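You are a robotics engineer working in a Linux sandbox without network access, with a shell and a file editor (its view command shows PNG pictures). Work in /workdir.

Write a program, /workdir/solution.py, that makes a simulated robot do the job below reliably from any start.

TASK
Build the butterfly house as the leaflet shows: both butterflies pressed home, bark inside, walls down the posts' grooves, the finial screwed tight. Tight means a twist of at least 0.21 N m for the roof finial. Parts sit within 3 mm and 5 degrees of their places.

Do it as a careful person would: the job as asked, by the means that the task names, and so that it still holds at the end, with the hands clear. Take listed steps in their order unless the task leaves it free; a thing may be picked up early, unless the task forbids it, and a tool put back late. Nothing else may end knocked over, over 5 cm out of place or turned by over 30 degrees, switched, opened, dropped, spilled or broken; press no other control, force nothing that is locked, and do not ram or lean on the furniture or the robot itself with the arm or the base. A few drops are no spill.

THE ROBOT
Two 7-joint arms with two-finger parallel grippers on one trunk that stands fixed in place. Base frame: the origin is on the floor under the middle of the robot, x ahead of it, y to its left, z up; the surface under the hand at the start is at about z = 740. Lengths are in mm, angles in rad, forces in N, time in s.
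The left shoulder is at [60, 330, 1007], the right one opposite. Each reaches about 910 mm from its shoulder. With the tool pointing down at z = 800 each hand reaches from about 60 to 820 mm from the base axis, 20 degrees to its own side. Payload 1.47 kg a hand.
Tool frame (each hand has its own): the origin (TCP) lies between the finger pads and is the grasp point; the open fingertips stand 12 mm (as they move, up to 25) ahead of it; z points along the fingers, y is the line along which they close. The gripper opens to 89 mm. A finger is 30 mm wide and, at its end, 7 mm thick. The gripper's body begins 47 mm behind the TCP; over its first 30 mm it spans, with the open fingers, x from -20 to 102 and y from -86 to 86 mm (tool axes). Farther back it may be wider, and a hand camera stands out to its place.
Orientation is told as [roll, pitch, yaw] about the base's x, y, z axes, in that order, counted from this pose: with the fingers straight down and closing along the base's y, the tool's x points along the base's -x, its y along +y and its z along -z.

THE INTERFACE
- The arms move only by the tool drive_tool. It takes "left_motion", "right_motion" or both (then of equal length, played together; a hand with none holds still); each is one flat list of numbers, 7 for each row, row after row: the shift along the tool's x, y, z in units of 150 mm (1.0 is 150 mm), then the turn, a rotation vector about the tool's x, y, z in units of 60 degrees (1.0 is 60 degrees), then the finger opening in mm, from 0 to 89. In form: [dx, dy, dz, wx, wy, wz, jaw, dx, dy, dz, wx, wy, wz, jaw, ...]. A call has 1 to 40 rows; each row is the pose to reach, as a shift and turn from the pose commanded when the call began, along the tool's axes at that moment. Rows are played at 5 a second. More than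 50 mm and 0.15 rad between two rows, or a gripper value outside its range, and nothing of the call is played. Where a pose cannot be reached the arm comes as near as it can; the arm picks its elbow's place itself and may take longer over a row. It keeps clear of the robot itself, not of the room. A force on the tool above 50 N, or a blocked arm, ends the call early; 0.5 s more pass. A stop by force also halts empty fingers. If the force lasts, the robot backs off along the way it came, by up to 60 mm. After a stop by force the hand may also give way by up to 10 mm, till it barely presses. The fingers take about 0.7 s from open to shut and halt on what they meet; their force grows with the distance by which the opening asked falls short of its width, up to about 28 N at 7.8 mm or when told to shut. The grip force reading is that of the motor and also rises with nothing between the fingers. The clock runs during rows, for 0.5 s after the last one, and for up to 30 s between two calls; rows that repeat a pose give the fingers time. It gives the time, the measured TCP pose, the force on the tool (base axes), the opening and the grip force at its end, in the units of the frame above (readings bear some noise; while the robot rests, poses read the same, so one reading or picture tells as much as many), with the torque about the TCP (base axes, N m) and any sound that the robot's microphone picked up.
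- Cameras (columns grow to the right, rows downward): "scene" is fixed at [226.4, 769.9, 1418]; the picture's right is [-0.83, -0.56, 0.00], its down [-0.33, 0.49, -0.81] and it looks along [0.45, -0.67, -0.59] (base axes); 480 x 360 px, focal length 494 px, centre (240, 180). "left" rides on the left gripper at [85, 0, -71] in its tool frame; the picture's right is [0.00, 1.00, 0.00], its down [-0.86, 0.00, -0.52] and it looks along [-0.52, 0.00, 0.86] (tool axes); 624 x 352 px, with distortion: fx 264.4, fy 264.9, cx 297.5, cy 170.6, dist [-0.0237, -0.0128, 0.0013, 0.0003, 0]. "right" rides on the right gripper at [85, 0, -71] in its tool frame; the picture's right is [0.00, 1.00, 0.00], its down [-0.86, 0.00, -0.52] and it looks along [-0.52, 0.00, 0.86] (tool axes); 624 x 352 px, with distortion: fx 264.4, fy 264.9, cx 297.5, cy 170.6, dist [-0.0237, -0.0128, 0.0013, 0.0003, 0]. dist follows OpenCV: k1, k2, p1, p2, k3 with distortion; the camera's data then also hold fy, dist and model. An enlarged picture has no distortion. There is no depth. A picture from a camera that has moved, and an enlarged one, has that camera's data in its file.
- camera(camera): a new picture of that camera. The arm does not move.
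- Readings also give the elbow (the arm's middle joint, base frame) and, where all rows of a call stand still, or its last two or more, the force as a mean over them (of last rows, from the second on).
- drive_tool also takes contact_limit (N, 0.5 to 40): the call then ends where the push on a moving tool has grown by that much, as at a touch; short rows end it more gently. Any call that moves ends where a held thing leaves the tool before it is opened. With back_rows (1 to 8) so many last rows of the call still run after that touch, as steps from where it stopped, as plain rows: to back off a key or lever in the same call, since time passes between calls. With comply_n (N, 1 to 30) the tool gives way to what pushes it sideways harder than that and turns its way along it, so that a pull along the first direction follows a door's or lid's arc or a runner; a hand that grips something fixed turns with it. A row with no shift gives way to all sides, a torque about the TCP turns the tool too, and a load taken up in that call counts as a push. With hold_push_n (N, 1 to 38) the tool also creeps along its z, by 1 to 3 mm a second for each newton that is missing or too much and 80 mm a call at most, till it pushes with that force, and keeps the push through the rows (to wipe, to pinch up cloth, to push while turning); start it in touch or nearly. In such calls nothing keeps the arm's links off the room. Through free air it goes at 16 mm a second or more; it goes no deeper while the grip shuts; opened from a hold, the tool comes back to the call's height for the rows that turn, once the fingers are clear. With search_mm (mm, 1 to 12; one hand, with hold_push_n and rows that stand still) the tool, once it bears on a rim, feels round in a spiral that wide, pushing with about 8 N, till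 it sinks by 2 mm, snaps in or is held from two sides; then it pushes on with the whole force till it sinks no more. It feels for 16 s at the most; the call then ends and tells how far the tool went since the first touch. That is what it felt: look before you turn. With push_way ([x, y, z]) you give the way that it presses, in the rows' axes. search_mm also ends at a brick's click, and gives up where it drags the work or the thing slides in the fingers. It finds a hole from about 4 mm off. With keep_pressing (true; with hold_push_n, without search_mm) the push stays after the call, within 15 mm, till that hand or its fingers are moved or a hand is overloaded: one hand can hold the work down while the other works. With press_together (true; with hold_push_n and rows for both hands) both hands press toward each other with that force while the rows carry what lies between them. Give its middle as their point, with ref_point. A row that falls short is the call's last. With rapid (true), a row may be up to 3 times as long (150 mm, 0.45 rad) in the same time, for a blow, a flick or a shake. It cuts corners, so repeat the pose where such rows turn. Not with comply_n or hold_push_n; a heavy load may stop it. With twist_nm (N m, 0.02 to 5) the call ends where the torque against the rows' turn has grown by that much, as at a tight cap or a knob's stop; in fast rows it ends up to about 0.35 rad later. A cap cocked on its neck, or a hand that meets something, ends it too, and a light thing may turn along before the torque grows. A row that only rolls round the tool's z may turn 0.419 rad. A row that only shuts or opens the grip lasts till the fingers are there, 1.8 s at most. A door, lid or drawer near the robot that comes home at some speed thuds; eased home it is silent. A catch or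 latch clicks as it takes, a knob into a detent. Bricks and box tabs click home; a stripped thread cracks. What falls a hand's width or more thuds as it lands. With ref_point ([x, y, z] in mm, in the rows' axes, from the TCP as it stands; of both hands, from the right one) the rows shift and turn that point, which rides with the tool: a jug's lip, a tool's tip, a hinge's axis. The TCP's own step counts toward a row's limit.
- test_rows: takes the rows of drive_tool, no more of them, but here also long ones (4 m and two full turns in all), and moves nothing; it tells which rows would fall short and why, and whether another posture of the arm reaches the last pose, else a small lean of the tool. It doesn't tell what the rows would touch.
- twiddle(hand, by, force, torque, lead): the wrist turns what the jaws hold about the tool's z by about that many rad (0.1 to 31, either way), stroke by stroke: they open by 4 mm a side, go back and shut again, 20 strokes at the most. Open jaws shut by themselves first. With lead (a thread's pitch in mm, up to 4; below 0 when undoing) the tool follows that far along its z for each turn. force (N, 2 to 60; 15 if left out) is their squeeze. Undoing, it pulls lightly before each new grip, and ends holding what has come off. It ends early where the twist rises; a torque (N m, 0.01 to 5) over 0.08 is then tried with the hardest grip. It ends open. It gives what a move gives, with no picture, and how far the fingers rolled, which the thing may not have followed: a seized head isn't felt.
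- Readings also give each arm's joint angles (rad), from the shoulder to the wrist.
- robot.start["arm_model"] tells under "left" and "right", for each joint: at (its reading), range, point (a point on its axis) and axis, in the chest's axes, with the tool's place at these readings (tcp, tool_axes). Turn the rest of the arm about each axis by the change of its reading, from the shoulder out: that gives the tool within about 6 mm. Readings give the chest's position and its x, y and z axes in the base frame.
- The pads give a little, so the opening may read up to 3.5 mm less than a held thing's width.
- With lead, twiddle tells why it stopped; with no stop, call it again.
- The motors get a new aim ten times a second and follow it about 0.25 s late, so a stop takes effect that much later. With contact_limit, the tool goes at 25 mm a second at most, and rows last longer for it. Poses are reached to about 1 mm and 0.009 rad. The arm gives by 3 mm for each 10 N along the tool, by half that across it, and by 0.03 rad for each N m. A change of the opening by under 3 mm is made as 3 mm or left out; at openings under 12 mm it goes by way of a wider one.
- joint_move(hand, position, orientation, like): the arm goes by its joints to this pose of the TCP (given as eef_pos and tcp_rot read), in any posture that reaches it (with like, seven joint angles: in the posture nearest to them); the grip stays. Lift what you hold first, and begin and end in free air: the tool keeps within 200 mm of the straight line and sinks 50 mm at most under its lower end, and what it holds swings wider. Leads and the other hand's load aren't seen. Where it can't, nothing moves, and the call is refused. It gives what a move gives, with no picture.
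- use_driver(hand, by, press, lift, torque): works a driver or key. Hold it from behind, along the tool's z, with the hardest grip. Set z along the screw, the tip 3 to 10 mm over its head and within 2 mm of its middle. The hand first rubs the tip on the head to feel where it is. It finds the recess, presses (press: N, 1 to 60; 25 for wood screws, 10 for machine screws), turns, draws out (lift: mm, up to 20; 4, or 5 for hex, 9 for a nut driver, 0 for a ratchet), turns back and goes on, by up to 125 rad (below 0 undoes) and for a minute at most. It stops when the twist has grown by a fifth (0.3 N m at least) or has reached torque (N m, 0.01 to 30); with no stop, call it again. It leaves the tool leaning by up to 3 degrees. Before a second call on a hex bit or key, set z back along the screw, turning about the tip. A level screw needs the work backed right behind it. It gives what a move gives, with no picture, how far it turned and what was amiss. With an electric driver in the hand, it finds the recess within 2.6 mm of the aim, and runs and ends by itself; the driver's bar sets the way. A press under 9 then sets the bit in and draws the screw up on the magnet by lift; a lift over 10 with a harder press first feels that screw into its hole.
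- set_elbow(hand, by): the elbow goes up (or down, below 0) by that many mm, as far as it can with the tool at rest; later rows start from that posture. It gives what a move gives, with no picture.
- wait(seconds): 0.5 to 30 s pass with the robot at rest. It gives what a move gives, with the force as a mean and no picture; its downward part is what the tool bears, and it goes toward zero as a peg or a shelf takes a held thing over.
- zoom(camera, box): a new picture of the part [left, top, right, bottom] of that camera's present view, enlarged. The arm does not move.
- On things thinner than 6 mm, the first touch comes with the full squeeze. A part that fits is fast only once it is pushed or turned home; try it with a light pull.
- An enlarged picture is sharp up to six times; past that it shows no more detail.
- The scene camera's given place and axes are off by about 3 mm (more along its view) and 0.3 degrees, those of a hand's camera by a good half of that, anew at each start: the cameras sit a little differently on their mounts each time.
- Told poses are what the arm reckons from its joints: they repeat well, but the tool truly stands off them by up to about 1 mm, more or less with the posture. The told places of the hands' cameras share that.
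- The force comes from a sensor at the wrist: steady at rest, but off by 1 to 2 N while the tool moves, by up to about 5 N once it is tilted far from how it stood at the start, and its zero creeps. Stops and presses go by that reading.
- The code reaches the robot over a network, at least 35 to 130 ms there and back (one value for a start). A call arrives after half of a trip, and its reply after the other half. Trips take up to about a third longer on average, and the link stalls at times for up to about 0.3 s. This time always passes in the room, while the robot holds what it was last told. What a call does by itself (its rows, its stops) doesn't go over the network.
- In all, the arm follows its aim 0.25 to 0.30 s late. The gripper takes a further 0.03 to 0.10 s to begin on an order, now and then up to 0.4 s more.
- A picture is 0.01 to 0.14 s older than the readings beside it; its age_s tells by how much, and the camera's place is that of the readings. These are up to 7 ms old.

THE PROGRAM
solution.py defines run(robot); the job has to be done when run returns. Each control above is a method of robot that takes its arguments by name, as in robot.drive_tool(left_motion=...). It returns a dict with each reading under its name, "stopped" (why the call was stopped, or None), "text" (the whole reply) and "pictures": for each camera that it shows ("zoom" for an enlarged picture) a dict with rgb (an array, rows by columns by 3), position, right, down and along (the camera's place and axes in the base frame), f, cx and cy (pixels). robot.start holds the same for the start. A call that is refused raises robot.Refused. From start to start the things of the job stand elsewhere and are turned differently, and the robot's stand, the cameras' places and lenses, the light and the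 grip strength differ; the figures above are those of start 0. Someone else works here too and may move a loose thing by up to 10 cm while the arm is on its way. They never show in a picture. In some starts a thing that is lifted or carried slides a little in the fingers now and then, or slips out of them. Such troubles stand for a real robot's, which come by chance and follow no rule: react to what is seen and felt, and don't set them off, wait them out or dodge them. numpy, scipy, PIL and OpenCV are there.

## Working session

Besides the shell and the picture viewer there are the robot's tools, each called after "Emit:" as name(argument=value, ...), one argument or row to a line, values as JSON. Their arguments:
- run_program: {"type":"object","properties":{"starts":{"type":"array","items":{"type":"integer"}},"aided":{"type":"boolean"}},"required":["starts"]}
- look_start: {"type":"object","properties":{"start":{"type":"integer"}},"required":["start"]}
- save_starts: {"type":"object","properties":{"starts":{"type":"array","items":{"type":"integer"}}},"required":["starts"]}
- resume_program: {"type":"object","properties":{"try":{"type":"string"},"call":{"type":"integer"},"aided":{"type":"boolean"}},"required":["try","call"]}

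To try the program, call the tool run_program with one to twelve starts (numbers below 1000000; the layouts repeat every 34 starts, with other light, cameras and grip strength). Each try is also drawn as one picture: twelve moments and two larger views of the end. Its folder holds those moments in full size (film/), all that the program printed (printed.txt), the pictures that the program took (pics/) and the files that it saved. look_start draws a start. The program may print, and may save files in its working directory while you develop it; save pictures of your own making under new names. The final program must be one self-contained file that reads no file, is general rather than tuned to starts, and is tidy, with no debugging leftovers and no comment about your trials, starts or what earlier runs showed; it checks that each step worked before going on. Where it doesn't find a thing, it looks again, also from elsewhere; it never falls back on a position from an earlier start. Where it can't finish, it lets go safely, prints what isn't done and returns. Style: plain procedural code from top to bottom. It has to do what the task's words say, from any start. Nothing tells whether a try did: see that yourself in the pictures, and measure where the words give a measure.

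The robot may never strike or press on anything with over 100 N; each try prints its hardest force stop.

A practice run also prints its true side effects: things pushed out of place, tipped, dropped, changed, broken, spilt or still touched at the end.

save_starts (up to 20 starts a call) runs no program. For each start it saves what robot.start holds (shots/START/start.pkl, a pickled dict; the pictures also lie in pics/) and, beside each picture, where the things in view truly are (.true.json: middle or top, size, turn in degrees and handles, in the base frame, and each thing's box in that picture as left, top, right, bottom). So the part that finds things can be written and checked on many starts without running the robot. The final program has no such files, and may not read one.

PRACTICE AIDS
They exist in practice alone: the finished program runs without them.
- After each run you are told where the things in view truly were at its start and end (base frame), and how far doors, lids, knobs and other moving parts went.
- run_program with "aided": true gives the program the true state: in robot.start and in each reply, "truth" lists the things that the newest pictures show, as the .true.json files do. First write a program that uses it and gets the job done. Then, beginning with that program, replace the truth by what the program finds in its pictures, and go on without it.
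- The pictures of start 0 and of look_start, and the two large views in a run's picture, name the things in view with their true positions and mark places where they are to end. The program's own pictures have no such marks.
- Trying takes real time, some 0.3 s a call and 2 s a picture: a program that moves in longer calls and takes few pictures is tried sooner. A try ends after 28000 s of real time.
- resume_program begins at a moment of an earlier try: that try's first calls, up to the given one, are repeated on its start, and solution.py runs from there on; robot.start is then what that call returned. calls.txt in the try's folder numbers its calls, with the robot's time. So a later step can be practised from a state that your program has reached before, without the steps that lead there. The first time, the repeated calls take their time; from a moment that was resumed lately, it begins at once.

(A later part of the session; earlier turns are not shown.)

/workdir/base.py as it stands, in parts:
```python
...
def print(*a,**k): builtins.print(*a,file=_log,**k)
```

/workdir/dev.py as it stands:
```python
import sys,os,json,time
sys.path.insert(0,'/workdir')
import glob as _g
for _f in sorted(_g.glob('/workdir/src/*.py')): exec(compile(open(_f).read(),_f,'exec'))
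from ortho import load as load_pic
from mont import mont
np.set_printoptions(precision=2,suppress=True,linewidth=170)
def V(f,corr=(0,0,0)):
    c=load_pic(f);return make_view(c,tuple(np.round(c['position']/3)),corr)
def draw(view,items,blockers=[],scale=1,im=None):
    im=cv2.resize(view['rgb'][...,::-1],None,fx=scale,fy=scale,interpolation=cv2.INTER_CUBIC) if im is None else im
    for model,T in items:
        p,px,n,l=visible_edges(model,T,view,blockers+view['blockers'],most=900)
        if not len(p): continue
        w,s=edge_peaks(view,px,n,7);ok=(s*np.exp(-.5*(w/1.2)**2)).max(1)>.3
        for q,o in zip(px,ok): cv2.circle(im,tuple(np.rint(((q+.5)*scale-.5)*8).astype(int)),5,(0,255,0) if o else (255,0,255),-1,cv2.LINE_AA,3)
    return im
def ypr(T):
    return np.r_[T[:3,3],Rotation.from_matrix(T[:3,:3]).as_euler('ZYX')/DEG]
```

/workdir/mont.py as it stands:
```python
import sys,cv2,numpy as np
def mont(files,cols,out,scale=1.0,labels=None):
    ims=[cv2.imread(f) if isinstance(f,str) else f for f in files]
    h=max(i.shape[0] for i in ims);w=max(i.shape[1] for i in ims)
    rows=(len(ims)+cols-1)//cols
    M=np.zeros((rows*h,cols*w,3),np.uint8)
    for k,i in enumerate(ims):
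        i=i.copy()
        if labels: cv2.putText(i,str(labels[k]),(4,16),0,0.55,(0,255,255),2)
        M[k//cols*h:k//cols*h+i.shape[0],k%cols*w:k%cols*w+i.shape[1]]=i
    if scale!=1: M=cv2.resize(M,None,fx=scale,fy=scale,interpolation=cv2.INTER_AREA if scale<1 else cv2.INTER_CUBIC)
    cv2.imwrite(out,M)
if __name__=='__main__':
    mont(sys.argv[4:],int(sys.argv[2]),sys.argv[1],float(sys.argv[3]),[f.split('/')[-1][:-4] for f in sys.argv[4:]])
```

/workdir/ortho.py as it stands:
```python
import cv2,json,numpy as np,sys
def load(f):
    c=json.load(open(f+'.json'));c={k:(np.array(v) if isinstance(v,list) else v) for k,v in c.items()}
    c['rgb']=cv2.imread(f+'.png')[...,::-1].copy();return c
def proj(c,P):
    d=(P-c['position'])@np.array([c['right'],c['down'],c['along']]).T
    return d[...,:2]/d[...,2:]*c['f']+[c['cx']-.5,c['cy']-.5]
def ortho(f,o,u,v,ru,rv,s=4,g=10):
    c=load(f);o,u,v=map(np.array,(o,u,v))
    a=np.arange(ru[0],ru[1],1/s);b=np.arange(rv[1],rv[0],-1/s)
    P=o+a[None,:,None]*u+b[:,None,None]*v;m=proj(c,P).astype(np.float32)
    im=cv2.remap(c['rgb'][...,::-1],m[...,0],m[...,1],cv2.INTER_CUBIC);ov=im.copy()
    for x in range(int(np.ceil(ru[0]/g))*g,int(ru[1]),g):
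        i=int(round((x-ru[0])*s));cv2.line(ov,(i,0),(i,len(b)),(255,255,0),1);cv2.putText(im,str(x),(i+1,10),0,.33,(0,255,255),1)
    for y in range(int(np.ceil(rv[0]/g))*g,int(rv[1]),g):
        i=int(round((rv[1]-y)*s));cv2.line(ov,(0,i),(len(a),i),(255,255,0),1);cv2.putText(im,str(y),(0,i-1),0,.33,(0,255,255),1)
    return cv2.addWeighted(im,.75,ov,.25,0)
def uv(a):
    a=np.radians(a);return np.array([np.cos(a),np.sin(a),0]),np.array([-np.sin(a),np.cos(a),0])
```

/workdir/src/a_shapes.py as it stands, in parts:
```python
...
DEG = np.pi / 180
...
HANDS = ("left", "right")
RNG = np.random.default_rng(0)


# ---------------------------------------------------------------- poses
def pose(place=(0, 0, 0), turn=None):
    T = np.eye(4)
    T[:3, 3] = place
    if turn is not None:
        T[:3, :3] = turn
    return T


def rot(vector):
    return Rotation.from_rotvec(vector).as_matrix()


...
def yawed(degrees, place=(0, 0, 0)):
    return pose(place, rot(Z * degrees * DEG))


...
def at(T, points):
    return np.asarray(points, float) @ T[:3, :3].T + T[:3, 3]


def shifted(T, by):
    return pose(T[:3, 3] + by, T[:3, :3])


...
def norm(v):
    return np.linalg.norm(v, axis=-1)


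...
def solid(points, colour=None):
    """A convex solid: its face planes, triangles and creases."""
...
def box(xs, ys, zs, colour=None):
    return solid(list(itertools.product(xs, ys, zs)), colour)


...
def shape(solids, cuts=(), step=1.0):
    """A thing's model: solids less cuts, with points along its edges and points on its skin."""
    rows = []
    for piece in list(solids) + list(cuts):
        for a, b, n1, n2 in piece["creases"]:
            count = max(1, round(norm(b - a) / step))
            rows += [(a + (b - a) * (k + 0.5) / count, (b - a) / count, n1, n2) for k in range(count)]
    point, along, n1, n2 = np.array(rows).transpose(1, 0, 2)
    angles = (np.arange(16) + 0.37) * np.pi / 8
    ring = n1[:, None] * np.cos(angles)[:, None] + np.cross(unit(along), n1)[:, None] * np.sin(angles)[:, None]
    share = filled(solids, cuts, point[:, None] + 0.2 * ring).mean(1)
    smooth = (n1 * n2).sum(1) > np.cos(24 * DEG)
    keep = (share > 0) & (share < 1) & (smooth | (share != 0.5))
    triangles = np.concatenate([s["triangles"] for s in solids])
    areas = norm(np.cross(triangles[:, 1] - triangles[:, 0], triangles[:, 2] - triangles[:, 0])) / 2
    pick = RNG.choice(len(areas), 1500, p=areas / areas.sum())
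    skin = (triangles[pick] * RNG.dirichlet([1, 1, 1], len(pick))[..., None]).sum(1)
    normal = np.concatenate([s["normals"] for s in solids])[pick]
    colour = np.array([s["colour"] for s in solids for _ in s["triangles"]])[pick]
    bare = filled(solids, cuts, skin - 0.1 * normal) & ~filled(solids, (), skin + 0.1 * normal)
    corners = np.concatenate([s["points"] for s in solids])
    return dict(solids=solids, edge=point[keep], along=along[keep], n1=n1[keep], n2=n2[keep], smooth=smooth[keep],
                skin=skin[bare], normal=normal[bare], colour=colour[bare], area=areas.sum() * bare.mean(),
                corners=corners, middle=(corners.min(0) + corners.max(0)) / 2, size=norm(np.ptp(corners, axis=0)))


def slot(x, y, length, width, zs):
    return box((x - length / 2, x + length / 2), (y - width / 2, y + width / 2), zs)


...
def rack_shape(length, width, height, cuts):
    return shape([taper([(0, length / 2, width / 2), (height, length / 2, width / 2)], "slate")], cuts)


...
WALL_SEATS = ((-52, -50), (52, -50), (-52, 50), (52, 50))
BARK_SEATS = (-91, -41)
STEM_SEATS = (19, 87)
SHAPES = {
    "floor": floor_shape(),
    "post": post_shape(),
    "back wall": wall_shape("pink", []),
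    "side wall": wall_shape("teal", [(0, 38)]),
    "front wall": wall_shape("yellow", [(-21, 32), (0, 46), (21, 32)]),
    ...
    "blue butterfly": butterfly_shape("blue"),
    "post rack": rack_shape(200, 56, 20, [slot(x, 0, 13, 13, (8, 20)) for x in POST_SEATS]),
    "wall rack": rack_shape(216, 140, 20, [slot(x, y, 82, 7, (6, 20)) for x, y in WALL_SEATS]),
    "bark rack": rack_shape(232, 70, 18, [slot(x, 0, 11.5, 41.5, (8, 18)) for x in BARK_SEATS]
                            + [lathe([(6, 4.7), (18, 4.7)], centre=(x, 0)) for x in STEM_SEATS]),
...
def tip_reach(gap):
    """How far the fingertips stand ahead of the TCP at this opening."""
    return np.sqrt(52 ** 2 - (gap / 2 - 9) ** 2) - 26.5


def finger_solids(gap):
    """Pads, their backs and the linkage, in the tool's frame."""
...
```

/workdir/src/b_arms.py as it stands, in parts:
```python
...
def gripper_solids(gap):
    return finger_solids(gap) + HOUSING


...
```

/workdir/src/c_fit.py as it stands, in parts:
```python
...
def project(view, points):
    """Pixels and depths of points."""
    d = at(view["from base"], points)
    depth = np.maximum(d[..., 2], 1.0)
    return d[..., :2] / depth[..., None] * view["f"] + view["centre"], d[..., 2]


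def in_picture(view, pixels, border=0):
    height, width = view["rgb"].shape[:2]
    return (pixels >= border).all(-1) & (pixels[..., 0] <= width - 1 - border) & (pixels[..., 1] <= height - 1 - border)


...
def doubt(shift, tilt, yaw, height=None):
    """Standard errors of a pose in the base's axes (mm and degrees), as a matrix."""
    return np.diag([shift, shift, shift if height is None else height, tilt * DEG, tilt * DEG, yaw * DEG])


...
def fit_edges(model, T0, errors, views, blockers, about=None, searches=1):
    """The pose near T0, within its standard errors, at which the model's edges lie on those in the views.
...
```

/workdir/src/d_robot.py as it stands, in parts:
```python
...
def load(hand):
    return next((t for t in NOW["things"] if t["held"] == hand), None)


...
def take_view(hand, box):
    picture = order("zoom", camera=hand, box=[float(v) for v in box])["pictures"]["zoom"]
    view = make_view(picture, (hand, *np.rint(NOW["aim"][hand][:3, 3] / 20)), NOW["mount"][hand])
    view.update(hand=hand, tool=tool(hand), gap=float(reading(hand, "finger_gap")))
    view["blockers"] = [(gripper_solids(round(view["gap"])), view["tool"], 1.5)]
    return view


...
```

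```bash
cd /workdir; cat >> dev.py <<'E'
import pickle
SURV=[0,4,5,6,9,17,22,27,32]
def survey_data(s):
    vs,tr=pickle.load(open(f'/workdir/runs/011_start{s}/views.pkl','rb'))
    for v in vs:
        v['smooth']=cv2.GaussianBlur(v['rgb'].astype(np.float32),(0,0),0.7);v['blockers']=[(gripper_solids(round(v['gap'])),v['tool'],1.5)]
    return vs,tr
def remount(v,corr):
    C=shifted(inv(v['from base']),inv(v['from base'])[:3,:3]@corr);return dict(v,eye=C[:3,3],**{'from base':inv(C)})
KIND={'butterfly house floor':'floor','grooved corner post':'post','plain back wall':'back wall','one-slot side wall':'side wall','three-slot front wall':'front wall','bark strip':'bark','butterfly house roof':'roof','copper nectar cup':'cup','roof finial':'finial','orange stem butterfly':'orange butterfly','blue stem butterfly':'blue butterfly'}
def true_pose(t):
    k=KIND[t['name']];c=np.array(t['centre'])
    mid={'floor':(0,-33,122),'post':(0,0,80.5),'bark':(0,0,62.5),'roof':(0,0,34.5),'cup':(0,0,14),'finial':(0,0,20)}.get(k,(0,0,74.5) if 'wall' in k else (0,2,29.5))
    R=rot(Z*(t['yaw']+(90 if k=='bark' else 0))*DEG)
    if 'butterfly' in k or t['tilt']>30: R=R@rot(X*t['tilt']*DEG)
    T=pose(c,R)@pose(-np.array(mid))
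    if k in('floor','roof','cup') and t['tilt']==0 and abs(T[2,3]-740)<1.1: T[2,3]=740
    return k,T
E
cat > t3.py <<'E'
from dev import *
ims=[]
for s in SURV:
    vs,tr=survey_data(s)
    for v in vs:
        if v['tag']=='cal':
            m=shape(finger_solids(v['gap'])[:2],step=.5);v=dict(v,blockers=[])
            r=fit_edges(m,v['tool'],doubt(2.5,.02,.02),[v],[(finger_solids(v['gap'])[2:],v['tool'],0)],about=v['eye'],searches=2)
            corr=v['from base'][:3,:3]@(v['tool'][:3,3]-r['pose'][:3,3])
            T=[true_pose(t) for t in tr];k,T=[x for x in T if x[0]==('roof' if v['hand']=='right' else 'floor')][0]
            o=[]
            for c in(0*corr,corr):
                tiles=[remount(w,c) for w in vs if w['hand']==v['hand'] and w['tag']=='tile']
                f=fit_edges(SHAPES[k],T,doubt(3,.2,1),tiles,[],searches=1)
                o.append(v['from base'][:3,:3]@(at(f['pose'],SHAPES[k]['middle']*(1,1,.2))-at(T,SHAPES[k]['middle']*(1,1,.2))))
            print(s,v['hand'][0],v['gap'],corr,'%.2f'%r['match'],k,*o,'%.2f'%f['match'])
            if s in(0,9): ims.append(draw(v,[(m,r['pose'])],scale=1.5))
mont(ims,2,'tmp/a.png')
E
python3 t3.py
```

```text
0 l 88.8 [0.68 0.28 0.7 ] 0.63 floor [0. 0. 0.] [1.68 0.07 0.03] 0.92
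0 r 88.8 [ 2.68 -0.37  2.83] 0.60 roof [0. 0. 0.] [0.89 1.08 1.18] 0.90
4 l 88.8 [-0.33  0.44  3.34] 0.62 floor [0. 0. 0.] [0.55 0.18 2.32] 0.93
4 r 88.8 [1.64 2.11 2.12] 0.66 roof [0. 0. 0.] [-1.11  0.34  0.4 ] 0.86
5 l 88.8 [-0.69  0.56  3.12] 0.62 floor [0. 0. 0.] [-0.98 -0.04  3.  ] 0.93
5 r 88.8 [-0.09 -0.21 -0.7 ] 0.58 roof [0. 0. 0.] [0. 0. 0.] 0.00
6 l 88.7 [-0.95 -0.33  0.48] 0.59 floor [0. 0. 0.] [-0.4  -0.83  5.44] 0.94
6 r 88.7 [0.11 0.1  3.72] 0.64 roof [0. 0. 0.] [ 0.56 -0.74  0.24] 0.90
9 l 88.9 [-0.64  0.61  2.56] 0.53 floor [0. 0. 0.] [ 3.83  1.11 -0.09] 0.93
9 r 88.9 [0.77 0.89 4.25] 0.58 roof [0. 0. 0.] [2.67 1.59 1.28] 0.87
17 l 88.7 [-1.52  3.63  3.19] 0.60 floor [ 2.62 -4.17 -2.68] [ 1.08 -0.53  0.47] 0.93
17 r 88.7 [0.27 1.55 3.2 ] 0.60 roof [ 0.07 -0.55 -2.68] [0.35 1.01 0.5 ] 0.87
22 l 88.8 [0.97 1.71 0.58] 0.52 floor [0. 0. 0.] [ 0.92 -0.89  1.67] 0.94
22 r 88.8 [-1.91  0.58 -0.17] 0.55 roof [0. 0. 0.] [0. 0. 0.] 0.00
27 l 88.9 [ 1.41  0.78 -3.13] 0.51 floor [0. 0. 0.] [0. 0. 0.] 0.00
27 r 88.9 [ 0.9   1.88 -0.27] 0.61 roof [0. 0. 0.] [0. 0. 0.] 0.00
32 l 88.8 [2.04 1.6  2.73] 0.58 floor [0. 0. 0.] [-0.34  0.39  1.76] 0.91
32 r 88.8 [ 0.24 -2.02  0.71] 0.64 roof [0. 0. 0.] [0.08 2.32 1.64] 0.92
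```

View /workdir/tmp/a.png

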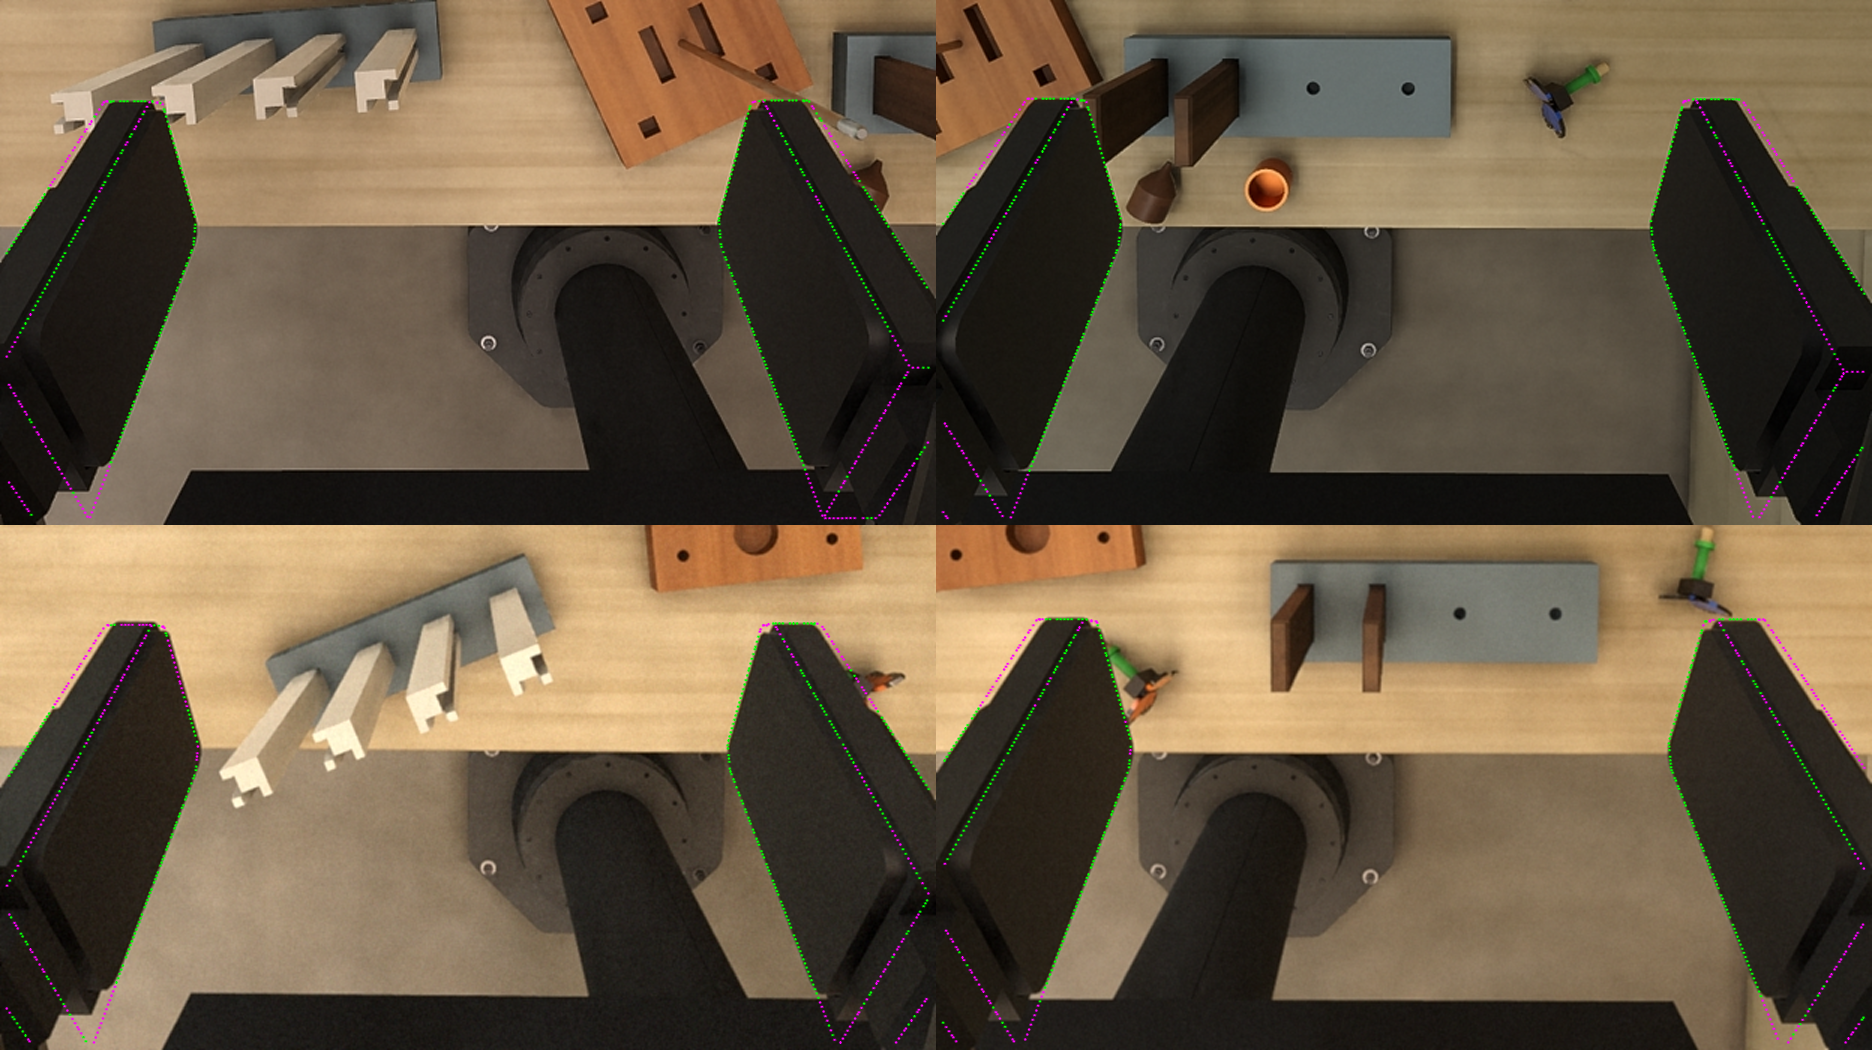

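```bash
cd /workdir; sed -i 's/view\["blockers"\] = \[(gripper_solids(round(view\["gap"\])), view\["tool"\], 1.5)\]/view["blockers"] = [(gripper_solids(round(view["gap"]))[:-3], view["tool"], 1.5)]/' src/d_robot.py; sed -i "s/(gripper_solids(round(v\['gap'\])),v\['tool'\],1.5)/(gripper_solids(round(v['gap']))[:-3],v['tool'],1.5)/" dev.py
cat > t3.py <<'E'
from dev import *
ims=[]
for s in(0,17):
    vs,tr=survey_data(s);v=[v for v in vs if v['tag']=='cal'][0]
    im=v['rgb'][55:230,40:150,::-1];im=(255*(im/255.)**.5).astype(np.uint8)
    ims.append(cv2.resize(im,None,fx=4.5,fy=4.5,interpolation=cv2.INTER_CUBIC))
mont(ims,2,'tmp/a.png')
E
python3 t3.py
```

```text
(no output)
```

View /workdir/tmp/a.png

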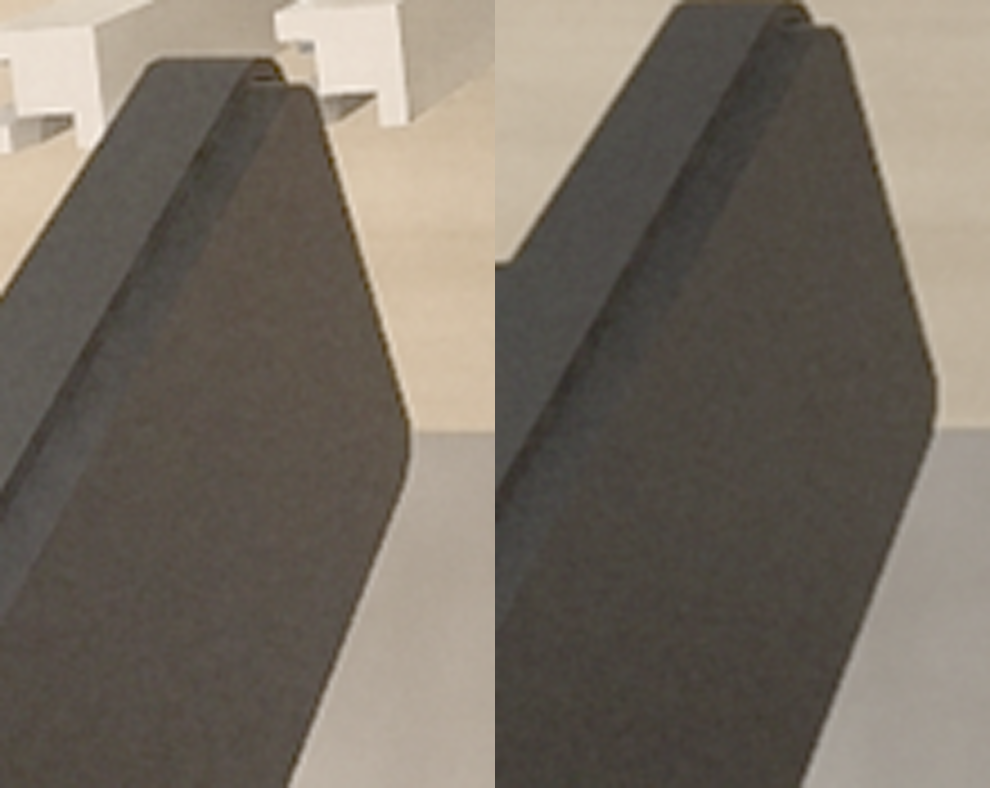

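```bash
cd /workdir; cat > t3.py <<'E'
from dev import *
D=[survey_data(s) for s in SURV]
def pads(gap,p):
    a,b,t,d,e=p;half,tip=gap/2,tip_reach(gap)
    def plate(w,y0,y1,top,c,back): return [solid([(i*x,s*(half+y),tip+z) for x,z in((w,back),(w,top-c),(w-c,top)) for i in(-1,1) for y in(y0,y1)],'black') for s in(-1,1)]
    m=shape(plate(a,0,2,b,1,-30)+plate(d,2,t,e,1.2,-9),step=.5)
    return m
def ev(p,full=False):
    out=[]
    for vs,tr in D:
      for v in vs:
        if v['tag']=='cal':
            m=pads(v['gap'],p);v=dict(v,blockers=[])
            r=fit_edges(m,v['tool'],doubt(2.5,.02,.02),[v],[],about=v['eye'],searches=2)
            corr=v['from base'][:3,:3]@(v['tool'][:3,3]-r['pose'][:3,3]);o=np.zeros(3)
            if full:
                T=[true_pose(t) for t in tr];k,T=[x for x in T if x[0]==('roof' if v['hand']=='right' else 'floor')][0]
                tiles=[remount(w,corr) for w in vs if w['hand']==v['hand'] and w['tag']=='tile']
                f=fit_edges(SHAPES[k],T,doubt(3,.2,1),tiles,[],searches=1)
                o=v['from base'][:3,:3]@(at(f['pose'],SHAPES[k]['middle']*(1,1,.2))-at(T,SHAPES[k]['middle']*(1,1,.2)))
            out.append(np.r_[r['match'],corr,o])
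    return np.array(out)
for p in([15,-.5,6,16,0],[15,0,6,16,0],[15,-.5,6,15.5,0],[15,-1,6,16,0],[15,-.5,5.7,16,0],[15,-.5,6,16,.5],[14.5,-.5,6,16,0],[15.5,-.5,6,16,0],[15,-.5,6,16,-.5]):
    o=ev(p);print(p,o.mean(0)[:4],o.std(0)[:4])
o=ev([15,-.5,6,16,0],True);print(o,o.mean(0),o.std(0))
E
python3 t3.py
```

```text
[15, -0.5, 6, 16, 0] [0.46 0.31 0.14 0.67] [0.03 1.19 1.46 1.98]
[15, 0, 6, 16, 0] [ 0.46  0.31 -0.1   1.1 ] [0.03 1.18 1.37 1.99]
[15, -0.5, 6, 15.5, 0] [ 0.45  0.31 -0.07  1.08] [0.03 1.18 1.68 1.72]
[15, -1, 6, 16, 0] [0.45 0.3  0.53 0.38] [0.03 1.19 1.34 1.99]
[15, -0.5, 5.7, 16, 0] [0.45 0.31 0.05 0.62] [0.03 1.19 1.37 1.97]
[15, -0.5, 6, 16, 0.5] [0.45 0.31 0.33 0.82] [0.03 1.2  1.36 1.98]
[14.5, -0.5, 6, 16, 0] [ 0.48  0.3  -0.35  0.56] [0.02 1.2  1.26 1.97]
[15.5, -0.5, 6, 16, 0] [ 0.45  0.29 -0.05  1.11] [0.03 1.2  1.55 1.56]
[15, -0.5, 6, 16, -0.5] [0.46 0.31 0.07 0.63] [0.03 1.19 1.45 1.99]
[[ 0.46  0.73 -0.06 -0.14  1.74 -0.28 -0.81]
 [ 0.45  2.74 -1.67  1.63  0.95 -0.22 -0.01]
 [ 0.43 -0.31  0.16  2.68  0.58 -0.09  1.67]
 [ 0.49  1.61  0.87  0.98 -1.14 -0.91 -0.72]
 [ 0.45 -0.73  0.33  2.42 -1.03 -0.27  2.3 ]
 [ 0.42 -0.05 -1.61 -2.1  -0.8  -0.26 -0.03]
 [ 0.46 -1.01 -0.64 -0.25 -0.51 -1.1   4.61]
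 [ 0.46  0.11 -1.13  2.53  0.57 -1.97 -0.95]
 [ 0.47 -0.7   0.55  1.51  3.77  1.05 -1.15]
 [ 0.44  0.69  0.62  3.36  2.58  1.31  0.4 ]
 [ 0.44 -1.46  3.39  2.46  1.15 -0.77 -0.26]
 [ 0.42  0.27  1.34  2.58  0.34  0.8  -0.12]
 [ 0.44  1.04  1.45 -0.17  1.   -1.15  0.93]
 [ 0.41 -1.9  -0.05 -1.04 -1.34  0.56  0.4 ]
 [ 0.51  1.45  0.38 -4.12  0.67  0.54  1.77]
 [ 0.48  0.88  0.69 -1.49  0.02  0.66 -0.99]
 [ 0.44  2.04  1.37  2.03 -0.3   0.15  1.2 ]
 [ 0.53  0.19 -3.51 -0.74  0.04  0.83  0.19]] [ 0.46  0.31  0.14  0.67  0.46 -0.06  0.47] [0.03 1.19 1.46 1.98 1.28 0.86 1.41]
```

```bash
cd /workdir; python3 - <<'E'
s=open('t3.py').read()
i=s.index('def pads');j=s.index('def ev')
s=s[:i]+'''def pads(gap,p):
    half,tip=gap/2,tip_reach(gap)+p[1]
    rims=[box((-p[0],13),sorted((side*half,side*(half+.1))),(tip-28,tip)) for side in(-1,1)]
    m=shape(rims,step=.5)
    keep=(np.abs(m['edge'][:,1])<half+.01)&((m['edge'][:,2]>tip-.01)|(m['edge'][:,0]<-p[0]+.01))
    m.update({k:m[k][keep] for k in('edge','along','n1','n2','smooth')})
    return m
'''+s[j:s.index('for p in([15')]+'''
for p in([15,-.5],[14.5,-.5],[14.5,-.8]):
    o=ev(p,True);print(p,o.mean(0),o.std(0),o[:,0].min())
print(o)
'''
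open('t3.py','w').write(s)
E
python3 t3.py
```

```text
[15, -0.5] [ 0.95  0.3   0.08  0.61  0.45 -0.13  0.41] [0.04 1.2  1.27 1.96 1.28 0.87 1.31] 0.8206025147257279
[14.5, -0.5] [ 0.95  0.3  -0.35  0.35  0.45 -0.55  0.15] [0.04 1.2  1.27 1.96 1.29 0.87 1.31] 0.8142363642688935
[14.5, -0.8] [ 0.95  0.3  -0.2   0.1   0.45 -0.4  -0.1 ] [0.04 1.2  1.27 1.96 1.29 0.87 1.3 ] 0.8128045790554537
[[ 0.99  0.71 -0.75 -0.9   1.72 -0.96 -1.56]
 [ 0.97  2.71 -1.36  1.28  0.91  0.09 -0.36]
 [ 0.98 -0.33 -0.47  1.91  0.55 -0.73  0.9 ]
 [ 0.97  1.65  1.2   0.65 -1.1  -0.57 -1.06]
 [ 0.98 -0.72 -0.4   1.62 -1.01 -1.01  1.51]
 [ 0.95 -0.13 -1.33 -2.37 -0.88  0.02 -0.29]
 [ 0.98 -0.97 -1.27 -1.01 -0.46 -1.74  3.88]
 [ 0.98  0.08 -0.81  2.25  0.54 -1.64 -1.22]
 [ 0.81 -0.71 -0.3   1.09  3.76  0.2  -1.56]
 [ 0.89  0.73 -0.09  2.66  2.62  0.6  -0.29]
 [ 0.95 -1.5   2.76  1.72  1.1  -1.4  -0.98]
 [ 0.97  0.27  0.81  1.91  0.34  0.27 -0.78]
 [ 0.96  1.    0.77 -0.95  0.96 -1.84  0.16]
 [ 0.88 -1.98 -0.43 -1.67 -1.43  0.17 -0.22]
 [ 0.96  1.48 -0.15 -4.88  0.7   0.01  1.01]
 [ 0.98  0.87  0.91 -1.82  0.01  0.87 -1.31]
 [ 0.97  2.05  0.7   1.29 -0.29 -0.53  0.5 ]
 [ 0.95  0.16 -3.31 -1.06 -0.    1.02 -0.12]]
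```

```bash
cd /workdir; cat >> src/d_robot.py <<'E'


def mount_error(view):
    """How far a hand's camera sits off its told place, along its own axes, from the rims of the finger pads."""
    half, tip = view["gap"] / 2, tip_reach(view["gap"]) - 0.7
    pads = shape([box((-15, 13), (side * half, side * (half + 0.1)), (tip - 28, tip)) for side in (-1, 1)], step=0.5)
    x, y, z = pads["edge"].T
    rims = (np.abs(y) < half + 0.01) & ((z > tip - 0.01) | (x < -14.99))
    pads.update({key: pads[key][rims] for key in EDGE_DATA})
    fit = fit_edges(pads, view["tool"], doubt(2.5, 0.02, 0.02), [dict(view, blockers=[])], [], view["eye"], 2)
    return view["from base"][:3, :3] @ (view["tool"] - fit["pose"])[:3, 3] if fit["match"] > 0.6 else None
E
python3 - <<'E'
s=open('/workdir/src/a_shapes.py').read()
s=s.replace('''def slot(x, y''','''def merged(members):
    """One model of several, each given with its pose."""
    model = {key: np.concatenate([at(T, m[key]) for m, T in members]) for key in ("edge", "skin", "corners")}
    model.update({key: np.concatenate([m[key] @ T[:3, :3].T for m, T in members]) for key in ("along", "n1", "n2", "normal")})
    model.update({key: np.concatenate([m[key] for m, T in members]) for key in ("smooth", "colour", "area")})
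    model["solids"] = [solid(at(T, s["points"]), s["colour"]) for m, T in members for s in m["solids"]]
    return dict(model, middle=members[0][0]["middle"], size=norm(np.ptp(model["corners"], axis=0)))


def slot(x, y''')
s=s.replace("area=areas.sum() * bare.mean(),","area=np.full(bare.sum(), areas.sum() / len(pick)),\n               ").replace("\n               \n","\n")
s=s.replace('''RNG = np.random.default_rng(0)
''','''RNG = np.random.default_rng(0)
EDGE_DATA = ("edge", "along", "n1", "n2", "smooth")
''')
open('/workdir/src/a_shapes.py','w').write(s)
E
cat >> dev.py <<'E'
@functools.cache
def tiles_of(s):
    vs,tr=survey_data(s);o={}
    for h in HANDS:
        c=mount_error([v for v in vs if v['hand']==h and v['tag']=='cal'][0])
        o[h]=[remount(v,c) for v in vs if v['hand']==h and v['tag'] in('full','tile','cal')]
    return o,[true_pose(t) for t in tr]
def ortho_m(views,T,ru,rv,s=3,g=10):
    a=np.arange(ru[0],ru[1],1/s);b=np.arange(rv[1],rv[0],-1/s)
    P=at(T,np.stack(np.broadcast_arrays(a[None],b[:,None],0.),-1));im=np.zeros(P.shape[:2]+(3,),np.uint8)
    for v in sorted(views,key=lambda v:v['f']):
        px=project(v,P)[0];ok=in_picture(v,px);im[ok]=cv2.remap(v['rgb'][...,::-1],px.astype(np.float32),None,cv2.INTER_CUBIC)[ok]
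    ov=im.copy()
    for x in range(int(np.ceil(ru[0]/g))*g,int(ru[1]),g):
        i=int(round((x-ru[0])*s));cv2.line(ov,(i,0),(i,len(b)),(255,255,0),1)
        if x%(2*g)==0: cv2.putText(im,str(x),(i+1,10),0,.33,(0,0,255),1)
    for y in range(int(np.ceil(rv[0]/g))*g,int(rv[1]),g):
        i=int(round((rv[1]-y)*s));cv2.line(ov,(0,i),(len(a),i),(255,255,0),1);cv2.putText(im,str(y),(0,i-1),0,.33,(0,0,255),1)
    return cv2.addWeighted(im,.75,ov,.25,0)
def true_racks(tr):
    W=[T for k,T in tr if 'wall' in k];P=[T for k,T in tr if k=='post'];B=sorted([T for k,T in tr if k=='bark'],key=lambda T:-T[1,3]);o={}
    F=[T for k,T in tr if k=='front wall'][0];Bk=[T for k,T in tr if k=='back wall'][0];d=(Bk-F)[:3,3]
    c=np.mean([T[:3,3] for T in W],0);o['wall rack']=yawed(np.arctan2(d[1],d[0])/DEG-np.arctan2(100,-104)/DEG,(*c[:2],740))
    P=sorted(P,key=lambda T:T[1,3]);d=(P[-1]-P[0])[:3,3];c=np.mean([T[:3,3] for T in P],0);o['post rack']=yawed(np.arctan2(d[1],d[0])/DEG,(*c[:2],740))
    d=(B[1]-B[0])[:3,3];o['bark rack']=yawed(np.arctan2(d[1],d[0])/DEG,(*B[0][:2,3],740))@pose((91,0,0))
    return o
E
cat > t3.py <<'E'
from dev import *
ims=[]
for s in(32,9):
    o,tr=tiles_of(s);R=true_racks(tr)
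    ims.append(ortho_m(o['left'],R['wall rack']@pose((0,0,20)),(-130,130),(-90,90)))
o,tr=tiles_of(22);R=true_racks(tr)
ims.append(np.vstack([ortho_m(o['left'],R['post rack']@pose((0,0,20)),(-130,130),(-45,45)),ortho_m(o['right'],R['bark rack']@pose((0,0,18)),(-130,130),(-45,45))]))
o,tr=tiles_of(0)
ims.append(cv2.resize(o['right'][0]['rgb'][...,::-1],(780,438)));ims[-1]=np.vstack([ims[-1],np.zeros((102,780,3),np.uint8)])
mont(ims,2,'tmp/a.png')
E
python3 t3.py
```

```text
(no output)
```

View /workdir/tmp/a.png

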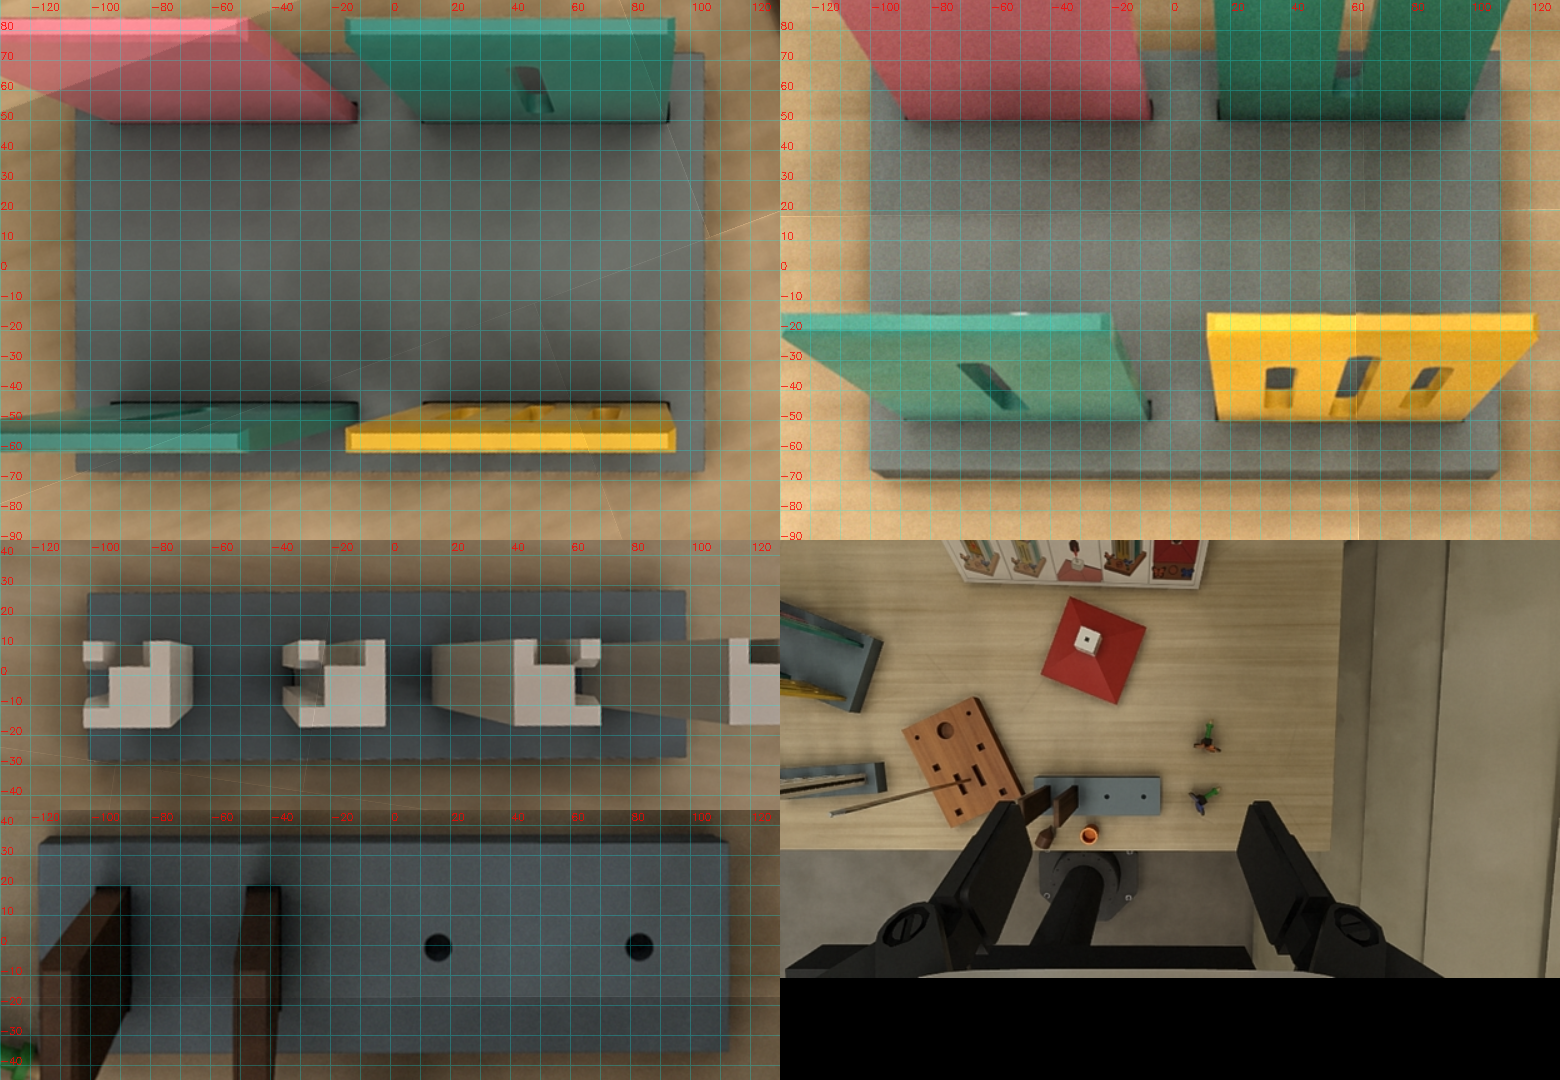

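```bash
cd /workdir; python3 - <<'E'
s=open('/workdir/src/a_shapes.py').read()
s=s.replace("rack_shape(216, 140, 20, [slot(x, y, 82, 7, (6, 20))","rack_shape(210, 140, 20, [slot(x, y, 82.5, 7.2, (6, 20))").replace("rack_shape(232, 70","rack_shape(230, 70").replace("BARK_SEATS = (-91, -41)","BARK_SEATS = (-90, -40)").replace("STEM_SEATS = (19, 87)","STEM_SEATS = (18, 85)")
open('/workdir/src/a_shapes.py','w').write(s)
E
cat > t3.py <<'E'
from dev import *
from scipy.optimize import least_squares
P='runs/006_start0/pics/%03d_zoom'
v=V(P%62,(2.7,-1.3,1.4))
px=np.array([(121,43),(441,86),(414,292)])
def res(p):
    T=yawed(p[2],(p[0],p[1],740))@pose(turn=rot(Y*p[3]*DEG))
    return (project(v,at(T,[(0,-p[4]/2,0),(0,p[4]/2,0),(0,p[4]/2,p[5])]))[0]-px).ravel()
print(least_squares(res,[880,-150,0,25,420,300]).x)
# close-ups in the parts' frames
ims=[]
def fitv(kind,T,pics,e,corr=(2.7,-1.3,1.4)):
    vs=[V(P%i,corr) for i in pics];r=fit_edges(SHAPES[kind],T,e,vs,[],searches=2);print(kind,ypr(r['pose']),r['match']);return vs,r['pose']
for k,T,i in(('orange butterfly',pose((624,-358,752),rot(Z*-104*DEG)@rot(X*80*DEG))@pose((0,-2,-29.5)),48),('blue butterfly',pose((510,-359,752),rot(Z*-152*DEG)@rot(X*80*DEG))@pose((0,-2,-29.5)),51),('finial',pose((436,-60,754),rot(Z*65*DEG)@rot(X*92*DEG))@pose((0,0,-20)),55),('cup',yawed(0,(440,-141,740)),53)):
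    vs,T=fitv(k,T,[i],doubt(2,2,5,.5));ims.append(draw(vs[0],[(SHAPES[k],T)],scale=2)[:,250:1000])
mont(ims,2,'tmp/a.png')
E
python3 t3.py
```

```text
[ 898.   -122.88   -1.     30.37  426.5   305.56]
orange butterfly [ 652.26 -362.47  744.74 -103.63   -0.5    79.65] 0.7072551413495208
blue butterfly [ 524.35 -381.98  744.66 -151.56    0.12   79.74] 0.6041342969579988
finial [417.95 -49.55 754.71  64.57   0.24  91.9 ] 0.7283979286238401
cup [ 441.19 -138.93  739.97    0.19   -2.84   -0.43] 0.791351459996461
```

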